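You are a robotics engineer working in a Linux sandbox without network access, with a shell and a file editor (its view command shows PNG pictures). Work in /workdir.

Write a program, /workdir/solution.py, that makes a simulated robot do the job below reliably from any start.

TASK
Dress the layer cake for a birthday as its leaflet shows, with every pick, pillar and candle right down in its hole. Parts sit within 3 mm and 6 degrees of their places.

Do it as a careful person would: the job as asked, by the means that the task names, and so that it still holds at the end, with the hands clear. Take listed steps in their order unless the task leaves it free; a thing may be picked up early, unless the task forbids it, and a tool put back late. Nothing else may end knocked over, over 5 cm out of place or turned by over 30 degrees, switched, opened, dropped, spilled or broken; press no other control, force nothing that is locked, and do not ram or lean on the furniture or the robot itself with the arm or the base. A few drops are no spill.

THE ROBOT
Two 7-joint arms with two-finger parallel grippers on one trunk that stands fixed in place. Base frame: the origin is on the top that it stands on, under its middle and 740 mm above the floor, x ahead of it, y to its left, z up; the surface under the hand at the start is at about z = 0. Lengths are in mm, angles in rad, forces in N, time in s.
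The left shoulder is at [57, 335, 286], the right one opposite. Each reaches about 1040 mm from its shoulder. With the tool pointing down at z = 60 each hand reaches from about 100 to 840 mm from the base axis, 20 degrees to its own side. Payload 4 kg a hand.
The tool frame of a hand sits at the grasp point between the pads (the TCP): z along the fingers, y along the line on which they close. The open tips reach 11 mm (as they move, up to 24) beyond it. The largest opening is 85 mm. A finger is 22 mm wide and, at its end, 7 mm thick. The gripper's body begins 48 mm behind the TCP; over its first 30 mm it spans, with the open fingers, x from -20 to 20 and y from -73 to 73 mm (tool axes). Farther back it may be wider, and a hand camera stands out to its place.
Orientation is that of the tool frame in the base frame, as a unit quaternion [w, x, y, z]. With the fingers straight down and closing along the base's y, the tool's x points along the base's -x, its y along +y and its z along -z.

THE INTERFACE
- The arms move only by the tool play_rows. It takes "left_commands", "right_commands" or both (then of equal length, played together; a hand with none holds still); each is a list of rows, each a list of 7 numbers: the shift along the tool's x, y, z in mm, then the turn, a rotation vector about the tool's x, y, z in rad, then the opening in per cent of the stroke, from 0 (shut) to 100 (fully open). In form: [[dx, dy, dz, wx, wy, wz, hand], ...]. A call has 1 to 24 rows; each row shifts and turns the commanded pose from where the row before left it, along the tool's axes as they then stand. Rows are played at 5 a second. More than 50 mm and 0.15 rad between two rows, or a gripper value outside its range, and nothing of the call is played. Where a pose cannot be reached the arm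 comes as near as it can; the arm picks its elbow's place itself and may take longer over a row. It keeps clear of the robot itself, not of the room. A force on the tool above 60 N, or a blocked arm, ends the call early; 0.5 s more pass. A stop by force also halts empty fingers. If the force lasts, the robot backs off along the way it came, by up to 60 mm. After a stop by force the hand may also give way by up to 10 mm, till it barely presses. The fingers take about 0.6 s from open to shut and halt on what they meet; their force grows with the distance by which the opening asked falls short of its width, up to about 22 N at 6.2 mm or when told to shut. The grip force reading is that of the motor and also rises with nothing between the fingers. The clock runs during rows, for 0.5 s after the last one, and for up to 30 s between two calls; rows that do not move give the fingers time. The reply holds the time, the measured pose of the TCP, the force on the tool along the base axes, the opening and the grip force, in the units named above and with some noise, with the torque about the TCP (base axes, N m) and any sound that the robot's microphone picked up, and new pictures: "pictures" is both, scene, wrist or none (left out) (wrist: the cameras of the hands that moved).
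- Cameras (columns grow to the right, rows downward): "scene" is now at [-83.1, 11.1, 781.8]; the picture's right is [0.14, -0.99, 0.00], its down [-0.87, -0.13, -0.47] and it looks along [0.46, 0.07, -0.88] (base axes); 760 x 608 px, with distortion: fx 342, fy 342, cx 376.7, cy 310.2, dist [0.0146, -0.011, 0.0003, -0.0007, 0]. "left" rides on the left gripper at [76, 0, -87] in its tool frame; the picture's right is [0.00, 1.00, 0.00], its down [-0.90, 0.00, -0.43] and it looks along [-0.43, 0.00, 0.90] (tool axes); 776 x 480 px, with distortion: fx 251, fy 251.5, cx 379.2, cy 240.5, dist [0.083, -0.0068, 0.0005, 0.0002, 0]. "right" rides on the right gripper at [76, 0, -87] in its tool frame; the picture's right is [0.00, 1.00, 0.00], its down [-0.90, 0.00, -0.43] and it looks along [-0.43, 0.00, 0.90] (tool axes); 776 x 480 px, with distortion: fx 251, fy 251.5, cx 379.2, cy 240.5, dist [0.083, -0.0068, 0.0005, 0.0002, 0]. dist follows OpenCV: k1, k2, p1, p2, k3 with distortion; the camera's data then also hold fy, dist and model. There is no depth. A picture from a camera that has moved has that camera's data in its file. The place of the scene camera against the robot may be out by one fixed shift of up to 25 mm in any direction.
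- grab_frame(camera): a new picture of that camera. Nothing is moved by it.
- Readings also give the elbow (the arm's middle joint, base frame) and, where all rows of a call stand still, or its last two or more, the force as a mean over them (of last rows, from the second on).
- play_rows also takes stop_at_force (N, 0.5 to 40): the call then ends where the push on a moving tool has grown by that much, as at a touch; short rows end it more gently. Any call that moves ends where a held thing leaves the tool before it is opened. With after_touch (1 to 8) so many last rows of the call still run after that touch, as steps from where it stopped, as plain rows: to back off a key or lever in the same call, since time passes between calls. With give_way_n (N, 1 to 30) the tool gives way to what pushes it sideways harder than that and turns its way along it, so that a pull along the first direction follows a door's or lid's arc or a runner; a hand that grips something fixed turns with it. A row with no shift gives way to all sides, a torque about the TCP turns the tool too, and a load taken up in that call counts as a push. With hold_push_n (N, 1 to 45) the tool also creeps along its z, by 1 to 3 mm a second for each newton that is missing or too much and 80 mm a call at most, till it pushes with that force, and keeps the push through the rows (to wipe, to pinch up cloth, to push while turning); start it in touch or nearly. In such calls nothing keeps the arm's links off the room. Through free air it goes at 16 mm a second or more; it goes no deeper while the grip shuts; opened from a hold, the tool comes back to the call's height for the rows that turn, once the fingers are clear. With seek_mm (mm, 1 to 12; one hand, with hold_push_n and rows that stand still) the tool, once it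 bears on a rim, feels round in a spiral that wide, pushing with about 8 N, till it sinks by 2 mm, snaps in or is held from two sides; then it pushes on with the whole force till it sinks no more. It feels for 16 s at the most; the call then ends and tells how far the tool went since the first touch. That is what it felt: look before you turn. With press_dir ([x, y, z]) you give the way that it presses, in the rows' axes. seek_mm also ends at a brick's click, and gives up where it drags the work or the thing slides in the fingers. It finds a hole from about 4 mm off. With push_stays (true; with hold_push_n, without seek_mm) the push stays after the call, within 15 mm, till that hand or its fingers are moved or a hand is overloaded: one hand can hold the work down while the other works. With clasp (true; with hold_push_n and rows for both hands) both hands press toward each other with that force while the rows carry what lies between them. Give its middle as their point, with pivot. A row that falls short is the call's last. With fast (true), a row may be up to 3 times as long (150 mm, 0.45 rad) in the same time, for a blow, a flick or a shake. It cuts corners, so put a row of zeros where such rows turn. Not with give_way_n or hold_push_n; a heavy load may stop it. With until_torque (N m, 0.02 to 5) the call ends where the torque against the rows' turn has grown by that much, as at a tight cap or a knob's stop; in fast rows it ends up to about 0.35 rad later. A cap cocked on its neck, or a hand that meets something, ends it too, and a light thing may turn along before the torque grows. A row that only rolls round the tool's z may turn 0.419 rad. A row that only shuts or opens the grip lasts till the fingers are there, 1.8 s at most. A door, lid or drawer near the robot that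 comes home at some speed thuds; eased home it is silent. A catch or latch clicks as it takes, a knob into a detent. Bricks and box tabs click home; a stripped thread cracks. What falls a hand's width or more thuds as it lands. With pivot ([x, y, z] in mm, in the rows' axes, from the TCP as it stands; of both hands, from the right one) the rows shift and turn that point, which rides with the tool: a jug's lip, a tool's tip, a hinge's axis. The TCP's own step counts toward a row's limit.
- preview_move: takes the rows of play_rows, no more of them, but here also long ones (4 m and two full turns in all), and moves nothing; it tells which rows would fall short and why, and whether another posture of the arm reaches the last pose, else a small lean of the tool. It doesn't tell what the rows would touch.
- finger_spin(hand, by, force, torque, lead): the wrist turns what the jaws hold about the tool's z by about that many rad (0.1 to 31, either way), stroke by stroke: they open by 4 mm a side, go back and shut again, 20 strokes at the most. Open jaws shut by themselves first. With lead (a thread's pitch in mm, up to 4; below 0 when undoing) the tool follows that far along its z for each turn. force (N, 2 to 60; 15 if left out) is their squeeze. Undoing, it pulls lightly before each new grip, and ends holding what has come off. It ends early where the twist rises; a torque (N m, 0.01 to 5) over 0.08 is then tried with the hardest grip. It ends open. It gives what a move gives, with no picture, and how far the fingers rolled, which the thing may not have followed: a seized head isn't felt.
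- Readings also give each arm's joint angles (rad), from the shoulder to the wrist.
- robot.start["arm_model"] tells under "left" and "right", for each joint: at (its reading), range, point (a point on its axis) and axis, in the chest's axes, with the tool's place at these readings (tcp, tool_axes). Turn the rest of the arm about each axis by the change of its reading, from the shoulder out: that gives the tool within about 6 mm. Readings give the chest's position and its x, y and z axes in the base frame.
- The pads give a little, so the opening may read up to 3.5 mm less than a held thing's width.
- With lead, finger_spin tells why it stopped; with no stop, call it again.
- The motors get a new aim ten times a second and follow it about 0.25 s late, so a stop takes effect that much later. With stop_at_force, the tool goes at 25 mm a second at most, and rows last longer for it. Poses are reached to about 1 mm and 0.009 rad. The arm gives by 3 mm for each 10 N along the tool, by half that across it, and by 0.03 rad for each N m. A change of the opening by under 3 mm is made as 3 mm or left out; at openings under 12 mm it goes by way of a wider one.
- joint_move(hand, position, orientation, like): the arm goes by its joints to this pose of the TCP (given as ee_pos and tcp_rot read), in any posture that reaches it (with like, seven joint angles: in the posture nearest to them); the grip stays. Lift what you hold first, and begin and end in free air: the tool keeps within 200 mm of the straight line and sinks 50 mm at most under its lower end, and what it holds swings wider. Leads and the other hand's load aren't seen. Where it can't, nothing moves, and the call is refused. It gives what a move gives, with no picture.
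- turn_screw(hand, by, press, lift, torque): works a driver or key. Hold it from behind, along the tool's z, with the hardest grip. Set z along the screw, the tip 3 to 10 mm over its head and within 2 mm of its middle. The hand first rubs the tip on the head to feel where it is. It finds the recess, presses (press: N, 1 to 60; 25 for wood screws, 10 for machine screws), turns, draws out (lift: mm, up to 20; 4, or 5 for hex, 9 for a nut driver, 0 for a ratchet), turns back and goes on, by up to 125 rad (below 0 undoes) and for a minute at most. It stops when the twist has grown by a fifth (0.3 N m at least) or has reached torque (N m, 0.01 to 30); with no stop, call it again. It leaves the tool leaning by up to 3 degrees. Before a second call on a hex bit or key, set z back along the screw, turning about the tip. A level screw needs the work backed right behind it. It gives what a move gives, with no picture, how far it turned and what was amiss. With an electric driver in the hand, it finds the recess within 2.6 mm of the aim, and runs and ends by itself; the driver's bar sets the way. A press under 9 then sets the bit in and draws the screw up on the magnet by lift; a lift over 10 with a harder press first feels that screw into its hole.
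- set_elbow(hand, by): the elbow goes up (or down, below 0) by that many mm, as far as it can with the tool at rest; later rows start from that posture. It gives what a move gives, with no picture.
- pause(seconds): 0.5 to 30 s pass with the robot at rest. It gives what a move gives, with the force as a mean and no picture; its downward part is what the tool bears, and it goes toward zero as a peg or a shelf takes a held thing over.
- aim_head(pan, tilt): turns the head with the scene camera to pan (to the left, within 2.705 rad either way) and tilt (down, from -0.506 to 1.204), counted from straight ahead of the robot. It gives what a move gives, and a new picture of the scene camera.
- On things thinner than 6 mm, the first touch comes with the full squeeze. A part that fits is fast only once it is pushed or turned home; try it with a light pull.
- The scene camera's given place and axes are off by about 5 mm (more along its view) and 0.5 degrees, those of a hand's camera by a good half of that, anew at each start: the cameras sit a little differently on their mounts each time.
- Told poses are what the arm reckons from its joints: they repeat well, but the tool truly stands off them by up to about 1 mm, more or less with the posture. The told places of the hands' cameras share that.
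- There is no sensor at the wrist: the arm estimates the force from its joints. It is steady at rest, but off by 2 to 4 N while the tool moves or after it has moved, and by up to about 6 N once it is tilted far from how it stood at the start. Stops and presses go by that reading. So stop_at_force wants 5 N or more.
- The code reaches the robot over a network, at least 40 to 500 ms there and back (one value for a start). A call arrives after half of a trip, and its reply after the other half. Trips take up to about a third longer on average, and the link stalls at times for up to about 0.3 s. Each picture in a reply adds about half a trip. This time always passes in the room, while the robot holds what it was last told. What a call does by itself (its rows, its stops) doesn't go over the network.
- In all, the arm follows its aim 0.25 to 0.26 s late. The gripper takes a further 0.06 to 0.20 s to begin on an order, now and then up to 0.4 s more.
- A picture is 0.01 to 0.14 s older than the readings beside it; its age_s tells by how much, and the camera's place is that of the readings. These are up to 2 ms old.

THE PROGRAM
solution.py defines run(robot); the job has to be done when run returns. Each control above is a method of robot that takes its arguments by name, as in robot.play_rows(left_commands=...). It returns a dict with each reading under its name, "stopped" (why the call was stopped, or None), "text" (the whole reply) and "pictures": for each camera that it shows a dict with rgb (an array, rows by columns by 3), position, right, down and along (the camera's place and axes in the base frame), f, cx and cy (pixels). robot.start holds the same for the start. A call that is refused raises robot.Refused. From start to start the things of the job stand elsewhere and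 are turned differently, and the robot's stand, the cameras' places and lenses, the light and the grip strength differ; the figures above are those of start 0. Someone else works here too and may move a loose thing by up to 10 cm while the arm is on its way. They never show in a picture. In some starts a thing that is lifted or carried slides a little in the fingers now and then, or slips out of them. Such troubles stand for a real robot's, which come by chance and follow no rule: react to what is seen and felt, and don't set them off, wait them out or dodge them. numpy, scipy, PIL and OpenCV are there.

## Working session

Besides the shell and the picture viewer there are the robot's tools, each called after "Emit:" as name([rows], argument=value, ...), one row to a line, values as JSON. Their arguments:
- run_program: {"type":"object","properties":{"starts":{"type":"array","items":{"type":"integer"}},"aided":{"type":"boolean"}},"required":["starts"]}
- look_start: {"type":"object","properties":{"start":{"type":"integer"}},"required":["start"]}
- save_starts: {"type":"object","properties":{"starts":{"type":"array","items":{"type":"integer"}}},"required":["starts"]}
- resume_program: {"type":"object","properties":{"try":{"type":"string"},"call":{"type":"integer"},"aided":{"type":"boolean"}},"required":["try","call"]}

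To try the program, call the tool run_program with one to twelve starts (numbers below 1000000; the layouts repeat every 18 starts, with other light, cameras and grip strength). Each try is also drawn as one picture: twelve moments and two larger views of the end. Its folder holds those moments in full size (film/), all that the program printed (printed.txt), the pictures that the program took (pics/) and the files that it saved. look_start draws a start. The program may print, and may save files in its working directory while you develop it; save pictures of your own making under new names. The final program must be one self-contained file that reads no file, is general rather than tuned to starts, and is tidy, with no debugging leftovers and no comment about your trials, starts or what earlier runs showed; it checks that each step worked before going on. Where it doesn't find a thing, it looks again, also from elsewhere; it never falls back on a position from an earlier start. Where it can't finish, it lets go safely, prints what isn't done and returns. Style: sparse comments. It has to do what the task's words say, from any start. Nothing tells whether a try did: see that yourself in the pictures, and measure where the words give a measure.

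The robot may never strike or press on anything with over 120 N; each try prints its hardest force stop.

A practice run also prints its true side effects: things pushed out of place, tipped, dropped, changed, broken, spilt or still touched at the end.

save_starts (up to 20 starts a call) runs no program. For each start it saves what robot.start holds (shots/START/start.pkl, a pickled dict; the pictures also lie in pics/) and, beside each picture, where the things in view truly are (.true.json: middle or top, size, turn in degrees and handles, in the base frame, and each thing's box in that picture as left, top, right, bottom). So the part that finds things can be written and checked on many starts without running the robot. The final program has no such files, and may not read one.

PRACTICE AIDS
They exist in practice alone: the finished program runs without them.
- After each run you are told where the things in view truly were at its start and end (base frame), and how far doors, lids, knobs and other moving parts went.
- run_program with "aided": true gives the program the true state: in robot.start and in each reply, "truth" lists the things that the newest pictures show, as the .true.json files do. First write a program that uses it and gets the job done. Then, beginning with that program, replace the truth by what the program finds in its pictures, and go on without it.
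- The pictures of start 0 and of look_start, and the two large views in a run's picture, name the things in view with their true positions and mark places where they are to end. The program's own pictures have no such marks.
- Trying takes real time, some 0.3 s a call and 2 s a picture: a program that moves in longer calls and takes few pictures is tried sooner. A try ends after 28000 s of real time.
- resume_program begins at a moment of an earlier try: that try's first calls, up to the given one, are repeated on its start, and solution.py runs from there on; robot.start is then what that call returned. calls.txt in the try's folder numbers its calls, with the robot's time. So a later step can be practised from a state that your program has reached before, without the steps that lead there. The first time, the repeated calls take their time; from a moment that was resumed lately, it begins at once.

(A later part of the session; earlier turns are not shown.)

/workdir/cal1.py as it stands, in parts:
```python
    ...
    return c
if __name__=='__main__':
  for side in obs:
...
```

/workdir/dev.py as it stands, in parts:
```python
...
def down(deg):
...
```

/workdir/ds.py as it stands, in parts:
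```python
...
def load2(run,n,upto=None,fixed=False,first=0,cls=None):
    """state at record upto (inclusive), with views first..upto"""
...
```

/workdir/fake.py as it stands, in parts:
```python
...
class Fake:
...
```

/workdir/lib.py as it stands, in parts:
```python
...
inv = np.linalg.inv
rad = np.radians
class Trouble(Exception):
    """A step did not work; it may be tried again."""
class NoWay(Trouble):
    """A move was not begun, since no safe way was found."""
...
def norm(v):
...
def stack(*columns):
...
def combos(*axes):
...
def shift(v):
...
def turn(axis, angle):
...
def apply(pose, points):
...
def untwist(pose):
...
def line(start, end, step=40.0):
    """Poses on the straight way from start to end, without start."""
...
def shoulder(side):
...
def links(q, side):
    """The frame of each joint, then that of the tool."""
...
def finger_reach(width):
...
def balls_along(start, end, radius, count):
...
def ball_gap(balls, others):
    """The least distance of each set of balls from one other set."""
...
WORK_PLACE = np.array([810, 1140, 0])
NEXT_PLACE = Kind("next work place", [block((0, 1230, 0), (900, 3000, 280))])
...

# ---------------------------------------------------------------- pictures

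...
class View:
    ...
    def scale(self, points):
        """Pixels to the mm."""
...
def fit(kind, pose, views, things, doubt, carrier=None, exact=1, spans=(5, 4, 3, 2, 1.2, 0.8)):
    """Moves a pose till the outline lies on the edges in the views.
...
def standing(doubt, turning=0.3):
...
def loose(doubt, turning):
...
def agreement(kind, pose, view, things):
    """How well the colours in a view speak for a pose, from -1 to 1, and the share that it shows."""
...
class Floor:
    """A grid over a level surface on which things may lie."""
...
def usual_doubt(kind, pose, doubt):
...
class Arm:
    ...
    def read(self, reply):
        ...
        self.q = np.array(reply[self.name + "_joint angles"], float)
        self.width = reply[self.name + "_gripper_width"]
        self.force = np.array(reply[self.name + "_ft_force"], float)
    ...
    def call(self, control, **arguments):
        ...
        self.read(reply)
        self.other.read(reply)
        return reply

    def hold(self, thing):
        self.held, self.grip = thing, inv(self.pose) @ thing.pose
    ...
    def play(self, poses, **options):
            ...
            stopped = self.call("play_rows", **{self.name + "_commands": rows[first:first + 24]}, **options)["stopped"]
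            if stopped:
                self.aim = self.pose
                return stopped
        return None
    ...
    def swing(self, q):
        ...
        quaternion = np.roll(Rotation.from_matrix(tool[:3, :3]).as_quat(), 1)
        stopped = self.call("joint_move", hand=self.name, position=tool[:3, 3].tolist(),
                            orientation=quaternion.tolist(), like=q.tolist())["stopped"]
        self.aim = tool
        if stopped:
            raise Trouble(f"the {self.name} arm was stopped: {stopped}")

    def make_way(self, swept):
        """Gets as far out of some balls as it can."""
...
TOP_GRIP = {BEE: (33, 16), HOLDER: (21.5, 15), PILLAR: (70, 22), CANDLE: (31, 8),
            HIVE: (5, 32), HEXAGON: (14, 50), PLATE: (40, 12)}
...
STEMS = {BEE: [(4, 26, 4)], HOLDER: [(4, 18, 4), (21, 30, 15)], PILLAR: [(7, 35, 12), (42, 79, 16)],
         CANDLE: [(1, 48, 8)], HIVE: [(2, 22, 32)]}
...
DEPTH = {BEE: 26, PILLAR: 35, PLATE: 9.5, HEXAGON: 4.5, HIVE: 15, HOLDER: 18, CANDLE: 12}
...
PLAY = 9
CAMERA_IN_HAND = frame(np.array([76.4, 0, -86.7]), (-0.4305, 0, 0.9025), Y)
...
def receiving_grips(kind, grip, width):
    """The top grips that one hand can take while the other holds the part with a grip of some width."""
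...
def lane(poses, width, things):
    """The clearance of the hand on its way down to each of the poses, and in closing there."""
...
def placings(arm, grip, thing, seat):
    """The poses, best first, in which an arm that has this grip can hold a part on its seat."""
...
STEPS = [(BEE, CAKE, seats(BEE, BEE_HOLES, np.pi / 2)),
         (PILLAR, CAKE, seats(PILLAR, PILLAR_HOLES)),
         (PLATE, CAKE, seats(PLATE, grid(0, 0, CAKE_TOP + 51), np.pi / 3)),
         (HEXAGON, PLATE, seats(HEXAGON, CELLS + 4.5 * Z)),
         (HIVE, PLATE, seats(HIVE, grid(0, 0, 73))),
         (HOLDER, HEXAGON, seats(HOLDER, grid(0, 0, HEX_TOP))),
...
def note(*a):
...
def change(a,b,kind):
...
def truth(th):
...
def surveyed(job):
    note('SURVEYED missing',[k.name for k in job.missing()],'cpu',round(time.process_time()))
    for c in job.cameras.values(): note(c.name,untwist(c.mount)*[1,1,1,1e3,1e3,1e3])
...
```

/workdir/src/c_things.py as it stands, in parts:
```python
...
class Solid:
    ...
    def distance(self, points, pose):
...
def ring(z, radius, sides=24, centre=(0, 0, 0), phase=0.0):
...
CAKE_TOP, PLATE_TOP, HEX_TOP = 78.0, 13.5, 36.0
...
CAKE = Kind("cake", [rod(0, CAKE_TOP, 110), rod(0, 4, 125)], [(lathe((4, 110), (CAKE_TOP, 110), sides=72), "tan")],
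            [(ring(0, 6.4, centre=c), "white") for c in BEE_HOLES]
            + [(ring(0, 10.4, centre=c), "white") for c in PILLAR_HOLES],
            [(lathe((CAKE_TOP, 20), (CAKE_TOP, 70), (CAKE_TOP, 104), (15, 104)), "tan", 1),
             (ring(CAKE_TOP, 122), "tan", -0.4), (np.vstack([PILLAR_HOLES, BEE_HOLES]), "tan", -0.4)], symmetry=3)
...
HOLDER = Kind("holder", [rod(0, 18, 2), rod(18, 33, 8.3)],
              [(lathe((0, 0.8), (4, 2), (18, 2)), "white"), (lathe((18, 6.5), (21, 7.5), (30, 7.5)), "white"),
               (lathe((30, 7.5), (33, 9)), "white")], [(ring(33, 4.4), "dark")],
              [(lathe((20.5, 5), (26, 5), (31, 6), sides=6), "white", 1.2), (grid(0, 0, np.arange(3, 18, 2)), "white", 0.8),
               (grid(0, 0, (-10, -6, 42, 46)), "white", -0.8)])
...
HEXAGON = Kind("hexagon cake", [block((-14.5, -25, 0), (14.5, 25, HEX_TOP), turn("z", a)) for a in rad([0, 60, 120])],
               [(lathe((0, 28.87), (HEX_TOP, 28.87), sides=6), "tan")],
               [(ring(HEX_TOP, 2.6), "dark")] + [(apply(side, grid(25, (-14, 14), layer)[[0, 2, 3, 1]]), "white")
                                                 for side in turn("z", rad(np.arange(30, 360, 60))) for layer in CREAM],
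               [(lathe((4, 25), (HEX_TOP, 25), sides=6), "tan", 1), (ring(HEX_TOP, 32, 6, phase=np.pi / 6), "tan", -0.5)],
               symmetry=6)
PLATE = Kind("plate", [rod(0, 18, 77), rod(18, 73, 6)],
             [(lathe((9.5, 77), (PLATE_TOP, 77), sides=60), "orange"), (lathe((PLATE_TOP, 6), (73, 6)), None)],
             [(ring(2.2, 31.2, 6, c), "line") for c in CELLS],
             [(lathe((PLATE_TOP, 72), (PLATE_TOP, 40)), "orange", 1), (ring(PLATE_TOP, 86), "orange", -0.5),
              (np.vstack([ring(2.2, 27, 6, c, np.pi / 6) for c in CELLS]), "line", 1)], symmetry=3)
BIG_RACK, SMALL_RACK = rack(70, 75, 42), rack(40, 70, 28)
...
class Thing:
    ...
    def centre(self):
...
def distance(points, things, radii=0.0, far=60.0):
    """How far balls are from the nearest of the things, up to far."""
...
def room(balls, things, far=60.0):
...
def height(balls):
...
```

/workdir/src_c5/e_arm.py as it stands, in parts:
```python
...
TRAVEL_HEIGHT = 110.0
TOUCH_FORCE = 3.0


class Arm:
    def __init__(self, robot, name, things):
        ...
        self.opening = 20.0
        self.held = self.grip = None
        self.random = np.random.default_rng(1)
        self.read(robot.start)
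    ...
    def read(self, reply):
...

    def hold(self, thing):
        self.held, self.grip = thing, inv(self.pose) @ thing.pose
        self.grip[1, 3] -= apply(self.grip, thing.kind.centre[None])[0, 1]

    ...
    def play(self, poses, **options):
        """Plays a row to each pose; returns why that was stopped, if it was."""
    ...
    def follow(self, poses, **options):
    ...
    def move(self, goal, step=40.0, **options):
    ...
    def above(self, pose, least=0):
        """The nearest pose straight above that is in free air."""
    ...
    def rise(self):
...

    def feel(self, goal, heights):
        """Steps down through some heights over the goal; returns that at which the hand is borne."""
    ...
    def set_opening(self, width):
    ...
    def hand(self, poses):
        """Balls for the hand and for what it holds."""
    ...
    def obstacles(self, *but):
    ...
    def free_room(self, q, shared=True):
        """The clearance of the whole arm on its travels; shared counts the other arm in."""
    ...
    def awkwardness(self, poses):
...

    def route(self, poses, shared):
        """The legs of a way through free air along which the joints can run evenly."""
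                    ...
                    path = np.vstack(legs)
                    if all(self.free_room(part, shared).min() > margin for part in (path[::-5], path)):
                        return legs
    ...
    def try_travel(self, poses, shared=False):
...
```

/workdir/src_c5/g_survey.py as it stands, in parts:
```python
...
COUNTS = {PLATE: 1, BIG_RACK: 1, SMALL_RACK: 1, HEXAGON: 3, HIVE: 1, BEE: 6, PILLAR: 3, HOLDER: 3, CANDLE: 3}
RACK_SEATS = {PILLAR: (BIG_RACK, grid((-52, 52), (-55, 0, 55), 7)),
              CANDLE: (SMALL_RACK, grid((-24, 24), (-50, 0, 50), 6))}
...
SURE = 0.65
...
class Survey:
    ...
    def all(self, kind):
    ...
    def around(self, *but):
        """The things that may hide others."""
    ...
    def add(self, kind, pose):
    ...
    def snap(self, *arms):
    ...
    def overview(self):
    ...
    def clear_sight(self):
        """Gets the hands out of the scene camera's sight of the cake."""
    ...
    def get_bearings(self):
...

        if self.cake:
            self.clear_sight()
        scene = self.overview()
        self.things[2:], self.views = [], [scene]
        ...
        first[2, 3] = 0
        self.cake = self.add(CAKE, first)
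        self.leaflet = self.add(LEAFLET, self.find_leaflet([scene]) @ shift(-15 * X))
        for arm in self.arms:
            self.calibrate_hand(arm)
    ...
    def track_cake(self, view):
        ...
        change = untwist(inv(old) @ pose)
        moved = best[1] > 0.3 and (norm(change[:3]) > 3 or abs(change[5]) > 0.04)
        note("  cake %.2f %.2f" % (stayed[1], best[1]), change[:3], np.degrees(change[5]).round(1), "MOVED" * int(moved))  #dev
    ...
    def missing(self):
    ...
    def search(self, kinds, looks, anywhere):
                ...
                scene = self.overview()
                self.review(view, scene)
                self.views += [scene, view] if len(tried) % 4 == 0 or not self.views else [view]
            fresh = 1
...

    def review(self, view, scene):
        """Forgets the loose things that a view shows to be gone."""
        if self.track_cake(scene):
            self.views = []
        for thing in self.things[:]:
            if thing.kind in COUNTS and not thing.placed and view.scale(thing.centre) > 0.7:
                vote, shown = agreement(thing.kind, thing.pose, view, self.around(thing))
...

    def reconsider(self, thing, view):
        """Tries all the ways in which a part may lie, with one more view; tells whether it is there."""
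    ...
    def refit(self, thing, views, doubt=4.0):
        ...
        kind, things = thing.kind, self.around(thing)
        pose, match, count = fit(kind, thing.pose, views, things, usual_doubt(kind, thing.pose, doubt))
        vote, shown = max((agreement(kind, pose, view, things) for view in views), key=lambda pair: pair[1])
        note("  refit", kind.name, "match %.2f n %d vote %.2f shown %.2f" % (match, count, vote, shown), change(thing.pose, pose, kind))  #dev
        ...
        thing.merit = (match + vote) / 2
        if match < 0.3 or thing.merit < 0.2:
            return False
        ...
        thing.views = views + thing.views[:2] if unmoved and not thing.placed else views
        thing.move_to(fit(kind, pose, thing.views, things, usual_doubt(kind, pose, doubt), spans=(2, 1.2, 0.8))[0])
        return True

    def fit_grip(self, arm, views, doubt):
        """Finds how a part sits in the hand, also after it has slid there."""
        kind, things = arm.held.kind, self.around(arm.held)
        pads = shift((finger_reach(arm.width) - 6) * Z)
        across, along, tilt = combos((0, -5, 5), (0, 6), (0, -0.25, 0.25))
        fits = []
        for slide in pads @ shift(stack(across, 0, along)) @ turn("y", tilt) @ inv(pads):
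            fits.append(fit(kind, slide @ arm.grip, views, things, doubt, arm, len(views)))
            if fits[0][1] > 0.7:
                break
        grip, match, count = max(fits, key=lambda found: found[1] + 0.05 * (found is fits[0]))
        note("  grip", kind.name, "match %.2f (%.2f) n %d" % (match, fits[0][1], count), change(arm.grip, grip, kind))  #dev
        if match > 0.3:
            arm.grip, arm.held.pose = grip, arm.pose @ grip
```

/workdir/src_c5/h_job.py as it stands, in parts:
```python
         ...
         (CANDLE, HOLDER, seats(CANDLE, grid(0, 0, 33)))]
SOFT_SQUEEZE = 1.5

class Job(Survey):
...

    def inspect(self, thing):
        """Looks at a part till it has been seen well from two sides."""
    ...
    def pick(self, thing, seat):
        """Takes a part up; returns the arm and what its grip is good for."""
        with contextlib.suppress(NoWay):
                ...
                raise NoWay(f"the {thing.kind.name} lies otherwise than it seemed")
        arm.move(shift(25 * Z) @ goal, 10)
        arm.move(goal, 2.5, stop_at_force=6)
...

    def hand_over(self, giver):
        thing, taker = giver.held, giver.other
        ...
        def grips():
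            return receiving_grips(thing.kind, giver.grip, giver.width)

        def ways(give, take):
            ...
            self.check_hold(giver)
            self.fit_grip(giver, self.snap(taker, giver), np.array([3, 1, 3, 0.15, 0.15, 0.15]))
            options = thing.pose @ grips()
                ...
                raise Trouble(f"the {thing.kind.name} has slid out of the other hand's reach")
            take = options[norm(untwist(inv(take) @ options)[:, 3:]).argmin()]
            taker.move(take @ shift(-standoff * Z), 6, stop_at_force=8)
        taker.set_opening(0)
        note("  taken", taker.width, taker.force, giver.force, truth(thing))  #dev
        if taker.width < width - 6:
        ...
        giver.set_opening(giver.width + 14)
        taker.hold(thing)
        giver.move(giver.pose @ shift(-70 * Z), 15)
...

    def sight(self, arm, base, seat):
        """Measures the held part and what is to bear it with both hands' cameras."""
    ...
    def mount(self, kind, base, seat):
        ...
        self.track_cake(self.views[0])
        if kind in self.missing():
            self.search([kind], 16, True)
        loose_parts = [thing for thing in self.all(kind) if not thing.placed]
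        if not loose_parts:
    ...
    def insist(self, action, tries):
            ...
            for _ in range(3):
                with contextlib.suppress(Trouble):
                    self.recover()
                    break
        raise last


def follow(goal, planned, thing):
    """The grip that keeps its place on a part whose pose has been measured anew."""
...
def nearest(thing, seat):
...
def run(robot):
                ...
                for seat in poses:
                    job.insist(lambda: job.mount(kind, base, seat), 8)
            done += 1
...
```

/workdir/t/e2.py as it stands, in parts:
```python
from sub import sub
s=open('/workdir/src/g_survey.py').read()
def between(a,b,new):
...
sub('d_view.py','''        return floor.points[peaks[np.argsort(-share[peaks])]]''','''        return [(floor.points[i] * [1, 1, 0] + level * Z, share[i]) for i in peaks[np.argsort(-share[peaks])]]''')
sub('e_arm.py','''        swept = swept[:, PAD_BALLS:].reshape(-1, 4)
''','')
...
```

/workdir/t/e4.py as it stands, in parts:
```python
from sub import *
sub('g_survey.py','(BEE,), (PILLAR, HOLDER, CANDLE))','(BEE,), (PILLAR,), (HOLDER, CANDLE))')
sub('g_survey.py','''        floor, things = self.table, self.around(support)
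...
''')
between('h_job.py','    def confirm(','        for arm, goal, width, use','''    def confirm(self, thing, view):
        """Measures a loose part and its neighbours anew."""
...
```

```bash
cd /workdir; python - <<'E'
from sub import *
# ---- arm
sub('e_arm.py','TOUCH_FORCE = 3.0\n','BERTH = 50.0\nTOUCH_FORCE = 3.0\n')
sub('e_arm.py','''        self.held = self.grip = None
''','''        self.held = self.grip = self.use = None
        self.tries = 0
''')
sub('e_arm.py','''    def hold(self, thing):
        self.held, self.grip = thing, inv(self.pose) @ thing.pose
''','''    def hold(self, thing, use):
        self.held, self.grip, self.use, self.tries = thing, inv(self.pose) @ thing.pose, use, 0
''')
sub('e_arm.py','''    def feel(self, goal, heights):''','''    def settle(self, goal, level, within):
        """Corrects the aim till the hand truly stands at some level over a goal; returns the aim for the goal."""
        tip = (self.grip[:3, 3] if self.held else finger_reach(self.opening) * Z)[None]
        for _ in range(7):
            miss = (apply(goal, tip) - apply(self.pose, tip))[0] + level * Z
            if norm(miss * [1, 1, 0.5]) < within:
                break
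            self.follow((shift(0.6 * miss) @ self.aim)[None])
        note("   settle", _, miss.round(2))  #dev
        return shift(-level * Z) @ self.aim

    def feel(self, goal, heights):''')
sub('e_arm.py','''    def route(self, poses, shared):''','''    def gives_berth(self, ends, path):
        """Whether a path keeps well off the cake and all that is on it, but near its ends."""
        tools = links(np.vstack([ends, path]), self.side)[-1]
        gaps = room(self.hand(tools), [thing for thing in self.obstacles() if thing.placed])
        wanted = (gaps[:2] - 3 + 0.3 * norm(tools[:, None, :3, 3] - tools[:2, :3, 3])).min(1)
        return (gaps > wanted.clip(max=BERTH)).all()

    def route(self, poses, shared):''')
sub('e_arm.py','''                    if all(self.free_room(part, shared).min() > margin for part in (path[::-5], path)):''',
'''                    if all(self.gives_berth(ends, part) and self.free_room(part, shared).min() > margin
                           for part in (path[::-5], path)):''')
# ---- survey
sub('g_survey.py','''        self.cake = self.add(CAKE, first)
''','''        self.cake = self.add(CAKE, first)
        self.cake.placed = True
''')
sub('g_survey.py','norm(change[:3]) > 3 or','norm(change[:3]) > 4 or')
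sub('g_survey.py','''                self.review(view, scene)
''','''                if self.track_cake(scene):
                    self.views = []
                self.review(view)
''')
between('g_survey.py','    def review(self','    def reconsider','''    def review(self, view, *but):
        """Forgets the loose things that a view shows to be gone."""
        for thing in self.around(*but):
            if thing.kind in COUNTS and not thing.placed and view.scale(thing.centre) > 0.7:
                vote, shown = agreement(thing.kind, thing.pose, view, self.around(thing))
                if shown > 0.7 and vote < -0.8 + 0.6 * (thing.kind is HOLDER):
                    self.lose(thing)
                elif shown > 0.5 and thing.merit < SURE and not self.reconsider(thing, view):
                    self.things.remove(thing)

''')
sub('g_survey.py','''        pose, match, count = fit(kind, thing.pose, views, things, usual_doubt(kind, thing.pose, doubt))
''','''        doubt = standing(doubt) if thing.placed else usual_doubt(kind, thing.pose, doubt)
        pose, match, count = fit(kind, thing.pose, views, things, doubt)
''')
sub('g_survey.py','''        if match < 0.3 or thing.merit < 0.2:''','''        if match < 0.3 or thing.merit < 0.2 and not thing.placed:''')
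sub('g_survey.py','things, usual_doubt(kind, pose, doubt), spans=(2, 1.2, 0.8))[0])','things, doubt, spans=(2, 1.2, 0.8))[0])')
s=open('src/g_survey.py').read(); i=s.index('    def fit_grip'); open('src/g_survey.py','w').write(s[:i]+'''    def fit_grip(self, arm, views, doubt):
        """How a part sits in the hand, also after it has slid there, and how well the views bear that out."""
        kind, things = arm.held.kind, self.around(arm.held)
        pads = shift((finger_reach(arm.width) - 6) * Z)
        across, along, tilt = combos((0, -5, 5), (0, 5, -5, 10), (0, -0.25, 0.25))
        fits = []
        for slide in pads @ shift(stack(across, 0, along)) @ turn("y", tilt) @ inv(pads):
            fits.append(fit(kind, slide @ arm.grip, views, things, doubt, arm, len(views)))
            if fits[0][1] > 0.62:
                break
        grip, match, count = max(fits, key=lambda found: found[1] + 0.05 * (found is fits[0]))
        note("  grip", kind.name, "match %.2f (%.2f) n %d" % (match, fits[0][1], count), change(arm.grip, grip, kind))  #dev
        return grip, match


''')
# ---- job
between('h_job.py','SOFT_SQUEEZE =','    def inspect','''# The openings by which the fingers close on a soft cake.
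GENTLY = (52, 48.5, 45)
# Where to try, around the measured place, for a hole that was missed.
PROBES = np.vstack([np.zeros((2, 3)), ring(0, 1.1, 4), ring(0, 1.9, 4, phase=np.pi / 4)])
HOVER = 25


def misplacement(kind, pose, seat):
    """How far a part is off its seat, where 1 is the most that may pass."""
    middle = shift(kind.centre)
    error = untwist(inv(seat @ middle) @ pose @ middle)
    note("  off", error[:3], np.degrees(error[3:]))  #dev
    lean = 0.055 if kind in (PLATE, HEXAGON) else 0.14
    return max(norm(error[:2]) / 2.4, abs(error[2]) / 2.2, norm(error[3:5]) / lean, bool(kind.symmetry) * abs(error[5]) / 0.075)


class Job(Survey):
    def confirm(self, thing, view):
        """Measures a loose part and its neighbours anew."""
        there = self.refit(thing, [view])
        if thing.merit < SURE - 0.1 and thing.level is not None and thing.kind in STEMS:
            there = self.reconsider(thing, view)
        if not there:
            for stand in self.all(BIG_RACK) + self.all(SMALL_RACK):
                if distance(thing.pose[:3, 3], [stand]) < -3:
                    self.things.remove(stand)
            self.lose(thing)
            raise Trouble(f"the {thing.kind.name} is not where it was")
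        known = len(self.things)
        self.review(view, thing)
        if len(self.things) < known:
            self.views.append(view)
            self.find(False, 1)
        for other in self.around(thing):
            if other.kind in COUNTS and not other.placed and distance(thing.centre, [other]) < 50:
                self.refit(other, [view], 2.0)

''')
between('h_job.py','''        arm.move(shift(25 * Z) @ goal, 10)''','    def hand_over','''        arm.move(shift(12 * Z) @ goal, 5, stop_at_force=7)
        aim = arm.settle(goal, 12, 0.7)
        arm.follow(line(arm.aim, aim, 2.5), stop_at_force=6)
        for opening in GENTLY if thing.kind is HEXAGON else [0]:
            arm.set_opening(opening)
        note("  closed", arm.width, untwist(inv(goal) @ arm.pose)[:3], arm.force, truth(thing))  #dev
        if not max(width - 5, 2) < arm.width < width + 4 and thing.kind is not HEXAGON:
            arm.set_opening(width + PLAY)
            raise Trouble(f"the fingers missed the {thing.kind.name}")
        arm.hold(thing, use)
        arm.follow(line(aim, shift(45 * Z) @ aim, 8))
        arm.rise()
        self.check_hold(arm)
        return arm

    def check_hold(self, arm):
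        thing = arm.held
        gone = arm.width < 2
        if thing.kind is HEXAGON:
            gone = self.fit_grip(arm, self.snap(arm), loose(1.5, 0.05))[1] < 0.45
        if gone:
            arm.held = None
            self.lose(thing)
            raise Trouble(f"the {thing.kind.name} has left the fingers")

    def measure_grip(self, arm, views, doubt):
        grip, match = self.fit_grip(arm, views, np.array(doubt))
        if match < 0.3 + 0.12 * (arm.held.kind is HEXAGON):
            raise Trouble(f"the {arm.held.kind.name} can't be made out in the hand")
        arm.grip, arm.held.pose = grip, arm.pose @ grip

''')
sub('h_job.py','"""Takes a part up; returns the arm and what its grip is good for."""','"""Takes a part up; returns the arm that has it."""')
sub('h_job.py','''            return receiving_grips(thing.kind, giver.grip, giver.width)
''','''            free = receiving_grips(thing.kind, giver.grip, giver.width)
            if not len(free):
                raise NoWay(f"the other hand can't get at the {thing.kind.name}")
            return free
''')
between('h_job.py','''            self.fit_grip(giver, self.snap''','''            take = options''','''            self.measure_grip(giver, self.snap(taker, giver), (3, 1, 3, 0.15, 0.15, 0.15))
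            options = thing.pose @ grips()
''')
sub('h_job.py','''        taker.set_opening(0)
''','''        taker.settle(take, 0, 0.7)
        taker.set_opening(0)
''')
sub('h_job.py','taker.hold(thing)','taker.hold(thing, "place")')
between('h_job.py','    def sight(self','def follow(goal','''    def both_views(self, arm, base):
        """Pictures from both hands, made to agree on the thing that is to bear a part."""
        own, side = self.snap(arm, arm.other)
        if not self.refit(base, [own], 1.0):
            raise Trouble(f"the {base.kind.name} is not where it was")
        seen = fit(base.kind, base.pose, [side], self.around(base), loose(1.5, 0.001), spans=(3, 2, 1.2, 0.8))[0]
        side.told = shift(base.pose[:3, 3] - seen[:3, 3]) @ side.told
        note("  side off", base.pose[:3, 3] - seen[:3, 3])  #dev
        return [own, side]

    def sight(self, arm, base, seat):
        """Measures the held part and its seat; returns the hand's pose with the part on that."""
        self.measure_grip(arm, self.both_views(arm, base), (2, 0.5, 2, 0.03, 0.08, 0.06))
        return nearest(arm.held, base.pose @ seat) @ inv(arm.grip)

    def line_up(self, arm, base, seat, goal):
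        thing = arm.held
        for _ in range(3):
            arm.move(shift((DEPTH[thing.kind] + HOVER) * Z) @ goal, 8)
            last, goal = goal, self.sight(arm, base, seat)
            if lane(goal, TOP_GRIP[thing.kind][1], arm.obstacles()) < 0:
                raise Trouble(f"the {thing.kind.name} has slid in the fingers")
            step = untwist(inv(last) @ goal)
            if norm(step[:3]) < 2 and norm(step[3:]) < 0.04:
                break
        return goal

    def insert(self, arm, base, seat):
        thing = arm.held
        kind, depth = thing.kind, DEPTH[thing.kind]
        goals = placings(arm, arm.grip, thing, base.pose @ seat)
        if not any(arm.try_travel(np.array([arm.above(goal, depth + 60), goal])) for goal in goals):
            raise NoWay(f"the {kind.name} can't be brought to its place")
        self.check_hold(arm)
        own = self.snap(arm)[0]
        if not self.refit(base, [own]):
            raise Trouble(f"the {base.kind.name} is not where it was")
        goal = nearest(thing, base.pose @ seat) @ inv(arm.grip)
        arm.move(shift((depth + HOVER) * Z) @ goal, 5, stop_at_force=8)
        mouth = (base.pose @ seat)[:3, 3] + depth * Z
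        self.aim_camera(mouth + np.array([14, 5, 22, 32, 42])[:, None] * Z, 160, 56, apart=[own], but=[thing])
        for attempt, probe in enumerate(PROBES):
            goal = self.line_up(arm, base, seat, goal)
            arm.move(shift(probe + (depth + 5) * Z) @ goal, 5)
            aim = arm.settle(shift(probe) @ goal, depth + 5, 0.35)
            note("  tip", truth(thing))  #dev
            if self.press_home(arm, aim, depth):
                goal = self.sight(arm, base, seat)
                if misplacement(kind, thing.pose, goal @ arm.grip) < 1 + 0.1 * attempt:
                    return self.release(arm)
            arm.follow(line(arm.aim, shift((depth + 12) * Z) @ aim, 6))
        raise Trouble(f"the {kind.name} does not go into its place")

    def press_home(self, arm, goal, depth):
        """Lowers a part in small steps at the rim of its hole and at the end; tells whether it got down."""
        level = arm.feel(goal, np.arange(depth + 4.2, max(depth - 4, 3), -0.8))
        if level is None and depth > 7:
            if arm.play(line(arm.aim, shift(3 * Z) @ goal, 1.5), stop_at_force=6):
                note("   stopped", arm.pose[2, 3] - goal[2, 3], arm.force)  #dev
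                return arm.pose[2, 3] - goal[2, 3] < 3
        if level is None:
            level = arm.feel(goal, np.arange(2.4, -1 if arm.held.kind is HEXAGON else -3, -0.8))
        return level is None or level < 2

    def release(self, arm):
        thing, arm.held = arm.held, None
        thing.views, thing.level = [], None
        arm.set_opening(max(arm.width, TOP_GRIP[thing.kind][1]) + PLAY)
        arm.follow(line(arm.aim, shift(45 * Z) @ arm.aim, 9))

    def check_seat(self, thing, arm, base, seat):
        kind, views = thing.kind, self.both_views(arm, base)
        goal, things = nearest(thing, base.pose @ seat), self.around(thing)
        thing.pose, match, _ = fit(kind, goal, views, things, loose(2, 0.08), exact=2)
        note("  seated %.2f n %d" % (match, _), truth(thing))  #dev
        if match < 0.3 or misplacement(kind, thing.pose, goal) > 0.9 + 0.1 * thing.failures:
            raise Trouble(f"the {kind.name} does not sit in its place")
        thing.pose, thing.placed = goal, True
        base.riders.append(thing)

    def put_down(self, arm):
        """Lays the held part on a free place of the table."""
        thing = arm.held
        spots = self.table.points[::23]
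        gaps = distance(spots + 10 * Z, arm.obstacles(), far=200.0) - thing.kind.radius
        costs = (norm(spots - self.cake.pose[:3, 3]) / 150 + np.abs(norm(spots) - 420) / 80 - gaps.clip(max=70) / 25
                 + 10 * (gaps < 25) + 3 * (norm(np.abs(spots[:, :2]) - shoulder(1)[:2]) < 220))
        lying = shift(-thing.centre) @ thing.pose
        if arm.pose[2, 2] > -0.45:
            lying = turn("y", np.pi) @ arm.grip
        parts = shift(spots[np.argsort(costs)[:30]])[:, None] @ turn("z", rad(np.arange(0, 360, 30))) @ lying
        poses = parts.reshape(-1, 4, 4) @ inv(arm.grip)
        poses = shift((0.5 - height(arm.hand(poses[0]))) * Z) @ poses
        poses = poses[room(arm.hand(poses), arm.obstacles()) > 15]
        for goal in poses[np.argsort(arm.awkwardness(poses))[:30]]:
            if arm.try_travel(np.array([arm.above(goal), goal])):
                arm.move(shift(15 * Z) @ goal, 5, stop_at_force=8)
                arm.play(line(arm.aim, goal, 1.5), stop_at_force=5)
                self.lose(thing)
                self.release(arm)
                return arm.rise()
        raise NoWay(f"there is no free place for the {thing.kind.name}")

    def recover(self):
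        """Brings both hands into free air and out of the scene camera's sight of the cake."""
        for arm in self.arms:
            if arm.other.held and ball_gap(arm.hand(arm.pose), arm.other.hand(arm.other.pose)) < 40:
                arm.move(arm.pose @ shift(-70 * Z), 15)
        for arm in self.arms:
            arm.rise()
            if arm.held:
                self.check_hold(arm)
        if self.cake:
            self.clear_sight()

    def choose(self, kind):
        """The part to take next: one that has got onto the cake, or else the one with the most room."""
        kinds = [kind] + [RACK_SEATS[kind][0]] * (kind in RACK_SEATS) if kind in RACK_SEATS else [kind]
        if kind in self.missing():
            self.search(kinds, 16, True)
        parts = [thing for thing in self.all(kind) if not thing.placed]
        if not parts:
            raise Trouble(f"no {kind.name} is to be seen")
        thing = max(parts, key=lambda part: (distance(part.centre, self.around(part)) - 100 * part.failures
                                             + 600 * (part.centre[2] > CAKE_TOP - 10)))
        note("==", kind.name, truth(thing))  #dev
        thing.failures += 1
        return thing

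    def mount(self, kind, base, seat):
        self.views = [self.overview()]
        self.track_cake(self.views[0])
        arm = next((arm for arm in self.arms if arm.held), None) or self.pick(self.choose(kind), base.pose @ seat)
        thing = arm.held
        arm.tries += 1
        if arm.use == "move" or arm.tries > 2:
            self.put_down(arm)
            raise Trouble(f"the {kind.name} has to be gripped anew")
        if arm.use == "hand over":
            arm = self.hand_over(arm)
        self.insert(arm, base, seat)
        self.check_seat(thing, arm, base, seat)

    def insist(self, action, tries):
        """Tries a step till it works, and leaves the hands in free air."""
        for _ in range(tries):
            try:
                for arm in self.arms:
                    arm.rise()
                return action()
            except (Trouble, ValueError, IndexError) as trouble:
                last = trouble
                note("!! ", trouble if isinstance(trouble, Trouble) else traceback.format_exc())  #dev
            for _ in range(3):
                with contextlib.suppress(Trouble):
                    self.recover()
                    break
        raise Trouble(last)

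    def finish(self):
        """Leaves both hands empty and clear of the cake."""
        for arm in self.arms:
            if arm.held:
                self.put_down(arm)
        self.recover()


''')
sub('h_job.py','''        kinds = [kind] + [RACK_SEATS[kind][0]] * (kind in RACK_SEATS) if kind in RACK_SEATS else [kind]
        if kind in self.missing():
            self.search(kinds, 16, True)
''','''        if kind in self.missing():
            self.search([kind, RACK_SEATS.get(kind, [kind])[0]], 16, True)
''')
sub('h_job.py','job.mount(kind, base, seat), 8)','job.mount(kind, base, seat), 12)')
s=open('src/h_job.py').read(); open('src/h_job.py','w').write(s.rstrip()+'''
    with contextlib.suppress(Trouble):
        job.insist(job.finish, 3)
''')
sub('g_survey.py','''        if self.cake:
            self.clear_sight()
        scene = self.overview()''','''        scene = self.overview()''')
E
python build.py; python -c "import lib"; tail -22 src/h_job.py
```

```text
    """The seat, turned by the part's symmetry to where the part stands now."""
    angle = yaw_of(inv(seat) @ thing.pose)
    return seat @ turn("z", angle - (wrap(angle, 2 * np.pi / thing.kind.symmetry) if thing.kind.symmetry else 0))


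def run(robot):
    job = Job(robot)
    watch(job)  #dev
    done = 0
    try:
        job.insist(job.get_bearings, 4)
        job.insist(lambda: job.search(COUNTS, 14, False), 3)
        surveyed(job)  #dev
        for kind, bearer, poses in STEPS:
            for base in job.all(bearer):
                for seat in poses:
                    job.insist(lambda: job.mount(kind, base, seat), 12)
            done += 1
    except Trouble as trouble:
        print(f"Not done: {', '.join(step[0].name for step in STEPS[done:])} ({trouble}).")
    with contextlib.suppress(Trouble):
        job.insist(job.finish, 3)
```

```bash
cd /workdir; python - <<'E'
from sub import *
sub('e_arm.py','''        self.other.read(reply)
        return reply''','''        self.other.read(reply)
        if reply["stopped"]:
            self.aim = self.pose
        return reply''')
sub('e_arm.py','''            if stopped:
                self.aim = self.pose
                return stopped''','''            if stopped:
                return stopped''')
sub('e_arm.py','''        stopped = self.call("joint_move", hand=self.name, position=tool[:3, 3].tolist(),
                            orientation=quaternion.tolist(), like=q.tolist())["stopped"]
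        self.aim = tool
        if stopped:
            raise Trouble(f"the {self.name} arm was stopped: {stopped}")
''','''        stopped = self.call("joint_move", hand=self.name, position=tool[:3, 3].tolist(),
                            orientation=quaternion.tolist(), like=q.tolist())["stopped"]
        if stopped:
            raise Trouble(f"the {self.name} arm was stopped: {stopped}")
        self.aim = tool
''')
sub('g_survey.py','''        for arm in self.arms:
            arm.make_way(balls_along(self.cake.centre, (-80, 0, 780), 110, 12))''','''        ends = [(-80, 0, 780), self.cake.centre + 250 * Z]
        for arm in self.arms:
            arm.make_way(np.vstack([balls_along(self.cake.centre, end, 110, 12) for end in ends]))''')
sub('h_job.py','arm.other.hand(arm.other.pose)) < 40','arm.other.hand(arm.other.pose)) < 25')
E
python build.py; cat > dry.py <<'E'
import lib,fake,time,sys
from ds import *
def surveyed_state(run,n):
    L=[l for l in open(f'/workdir/runs/{run}_start{n}/log.txt') if 'SURVEYED' in l][0]
    return load2(run,n,upto=int(L.split()[2])-1,first=int(L.split()[2])-1)
def dry(S,n,steps=None,verbose=False):
    F=fake.Fake(n%18); J=Job(F); J.things[:]=S.things; J.cake,J.leaflet=S.cake,S.leaflet; J.cake.placed=True
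    c=J.all(NEXT_PLACE)[0].pose[:3,3]; fixed=[J.things[0],J.leaflet]
    J.table=Floor(0,lambda p:(distance(p+12*Z,fixed)>-6)&(norm(p)<850)&((p>c+12)&(p<c+WORK_PLACE))[...,:2].all(-1))
    for k in J.cameras: vars(J.cameras[k]).update(vars(S.cameras[k]))
    rep=F.rep
    def rep2():
        o=rep(); o['pictures']=dict(o['pictures'])
        for a in J.arms:
            T=links(F.q[a.name],a.side)[-1]@CAMERA_IN_HAND; o['pictures'][a.name]=dict(o['pictures'][a.name],position=T[:3,3],along=T[:3,2],right=T[:3,0])
            if F.w[a.name]<1: o[a.name+'_gripper_width']=a.width if a.held else a.before-(18 if a.other.held else 9)
            else: a.before=round(F.w[a.name])
        return o
    F.rep=rep2
    lib.fit=lambda kind,pose,*a,**k:(pose,.8,100); lib.agreement=lambda *a:(.8,1); J.track_cake=lambda v:False
    J.search=lambda *a:None; J.lose=lambda t:None
    Arm.feel=lambda s,goal,h: s.play(goal[None]) if len(h) and h[-1]<0 else None
    log=[]; lib.note=lambda *a: (log.append(' '.join(map(str,a))), verbose and log[-1][:6] in('== bee','  plan') +('',) and print(log[-1][:150]), log[-1][:2]=='!!' and print(log[-1]))
    for kind,bearer,poses in steps or STEPS:
        for base in J.all(bearer):
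            for seat in poses:
                t,c=F.t,time.process_time()
                try: J.insist(lambda:J.mount(kind,base,seat),5)
                except Trouble as e: print('FAIL %s %s'%(kind.name,e))
                if verbose: print('   %s t %.0f cpu %.1f'%(kind.name,F.t-t,time.process_time()-c),F.n)
    J.insist(J.finish,2); print(n,'end',round(F.t),[a.pose[:3,3].round() for a in J.arms],'cpu',round(time.process_time()))
    return log,F
if __name__=='__main__':
    n=int(sys.argv[2]); dry(surveyed_state(sys.argv[1],n),n,verbose=len(sys.argv)>3)
E
ls runs | grep "011\|012"; time python dry.py 013 90 v
```

```text
011_start54
011_start56
011_start57
011_start58
011_start59
011_start60
011_start61
011_start62
011_start63
012_start72
012_start73
012_start74
012_start75
012_start76
012_start77
== bee at [ 56.7  134.8    7.16] yaw -169 tilt 88
  plan right hand over w 4 gap 4.6 [-0.01  0.03 -1.  ] [-8.   -0.   21.88] [ 1. -0.  0.]
   bee t 76 cpu 2.7 {'pic': 1, 'rows': 42}
== bee at [168.63  21.52   9.11] yaw 19 tilt 70
  plan left hand over w 4 gap 2.1 [ 0.09  0.02 -1.  ] [-11.59   0.    24.99] [ 0.97  0.   -0.26]
   bee t 84 cpu 3.9 {'pic': 2, 'rows': 84, 'jm': 4}
== bee at [176.75 101.92   7.62] yaw 58 tilt 91
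  plan right hand over w 4 gap 5.0 [-0.02  0.01 -1.  ] [-8.    0.   20.88] [ 1. -0.  0.]
   bee t 70 cpu 2.4 {'pic': 3, 'rows': 126, 'jm': 4}
== bee at [349.55 468.72   7.83] yaw -15 tilt 91
  plan left hand over w 4 gap 5.2 [ 0.    0.02 -1.  ] [-8.    0.   20.88] [1. 0. 0.]
   bee t 65 cpu 1.9 {'pic': 4, 'rows': 165, 'jm': 4}
== bee at [173.28 410.63   5.86] yaw 86 tilt 90
!!  the bee can't be gripped where it is
== bee at [253.78 526.08  23.  ] yaw 119 tilt 131
  plan left hand over w 4 gap 8.2 [-0.37 -0.27 -0.89] [-3.86  0.   15.35] [0.97 0.   0.26]
   bee t 85 cpu 3.5 {'pic': 6, 'rows': 208, 'jm': 9}
== bee at [173.28 410.63   5.86] yaw 86 tilt 90
!!  the bee can't be gripped where it is
== bee at [173.28 410.63   5.86] yaw 86 tilt 90
!!  the bee can't be gripped where it is
== bee at [173.28 410.63   5.86] yaw 86 tilt 90
!!  the bee can't be gripped where it is
== bee at [173.28 410.63   5.86] yaw 86 tilt 90
!!  the bee can't be gripped where it is
== bee at [173.28 410.63   5.86] yaw 86 tilt 90
!!  the bee can't be gripped where it is
FAIL bee the bee can't be gripped where it is
   bee t 5 cpu 0.6 {'pic': 11, 'rows': 210, 'jm': 9}
  plan right hand over w 12 gap 8.3 [-0.01  0.01 -1.  ] [-18.   0.  20.] [1. 0. 0.]
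   pillar t 73 cpu 2.8 {'pic': 12, 'rows': 250, 'jm': 9}
  plan left hand over w 12 gap 6.7 [-0.25  0.12 -0.96] [-17.39  -0.    16.34] [0.97 0.   0.26]
   pillar t 72 cpu 3.0 {'pic': 13, 'rows': 286, 'jm': 10}
  plan right place w 22 gap 15.0 [ 0. -0. -1.] [ 0.   -0.   94.26] [-0.  0. -1.]
   pillar t 54 cpu 3.0 {'pic': 14, 'rows': 317, 'jm': 10}
  plan left place w 12 gap 15.0 [ 0. -0. -1.] [ 0.   0.  64.5] [-0. -0. -1.]
   plate t 41 cpu 2.3 {'pic': 15, 'rows': 343, 'jm': 10}
  plan left place w 50 gap 15.0 [ 0.  0. -1.] [ 0.    0.   35.16] [-0. -0. -1.]
   hexagon cake t 42 cpu 2.4 {'pic': 16, 'rows': 373, 'jm': 10}
  plan left place w 50 gap 15.0 [ 0.  0. -1.] [ 0.    0.   35.16] [-0.  0. -1.]
   hexagon cake t 51 cpu 2.6 {'pic': 17, 'rows': 405, 'jm': 10}
  plan left place w 50 gap 15.0 [-0.  0. -1.] [ 0.   -0.   35.16] [-0.  0. -1.]
   hexagon cake t 45 cpu 1.3 {'pic': 18, 'rows': 435, 'jm': 10}
  plan left place w 32 gap 6.9 [ 0. -0. -1.] [ 0.    0.   28.57] [-0. -0. -1.]
   hive t 40 cpu 2.4 {'pic': 19, 'rows': 463, 'jm': 10}
  plan left hand over w 4 gap 3.9 [-0.23 -0.11 -0.97] [ 0.55  0.   20.73] [ 0.97 -0.   -0.26]
   holder t 66 cpu 3.3 {'pic': 20, 'rows': 502, 'jm': 10}
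  plan left hand over w 4 gap 6.6 [-0.   -0.01 -1.  ] [ 3.71  0.   20.88] [-1. -0.  0.]
   holder t 77 cpu 5.0 {'pic': 21, 'rows': 543, 'jm': 13}
!!  no holder is to be seen
!!  no holder is to be seen
!!  no holder is to be seen
!!  no holder is to be seen
!!  no holder is to be seen
FAIL holder no holder is to be seen
   holder t 9 cpu 0.3 {'pic': 26, 'rows': 546, 'jm': 13}
  plan left place w 8 gap 8.8 [-0. -0. -1.] [ 0.    0.   55.47] [-0.  0. -1.]
   candle t 53 cpu 2.4 {'pic': 27, 'rows': 574, 'jm': 15}
  plan right place w 8 gap 8.8 [ 0.  0. -1.] [ 0.    0.   55.47] [-0. -0. -1.]
   candle t 46 cpu 1.8 {'pic': 28, 'rows': 604, 'jm': 15}
90 end 1059 [array([473., 480., 340.]), array([ 473., -180.,  340.])] cpu 49
real	0m34.074s
user	0m41.231s
sys	0m7.833s
```

```bash
cd /workdir; ls -t t | head -20; ls runs/011_start57 runs/012_start73; grep -l "dry" t/*.py *.py | head; cat $(grep -l "dry(" t/*.py | head -1) | head -40
```

```text
k5.py
k4.py
k3.py
k2.py
k1.py
e4.py
o2.txt
o1.txt
f3.py
e3.py
f8.py
e2.py
f7.py
f6.py
f5.py
f4.py
e1.py
f2.py
d2.py
d1.py
runs/011_start57:
calls.txt
film
film.png
log.txt
pics
printed.txt
solution.py
views.pkl

runs/012_start73:
calls.txt
film
film.png
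log.txt
pics
printed.txt
solution.py
views.pkl
t/d1.py
t/d2.py
dry.py
from dry import *
lib.DEV['quiet']=True
n=int(sys.argv[1]); S=load('010',n); S.table=S.find_table(S.views); S.find(False)
log,F=dry(S,n,verbose=True)
```

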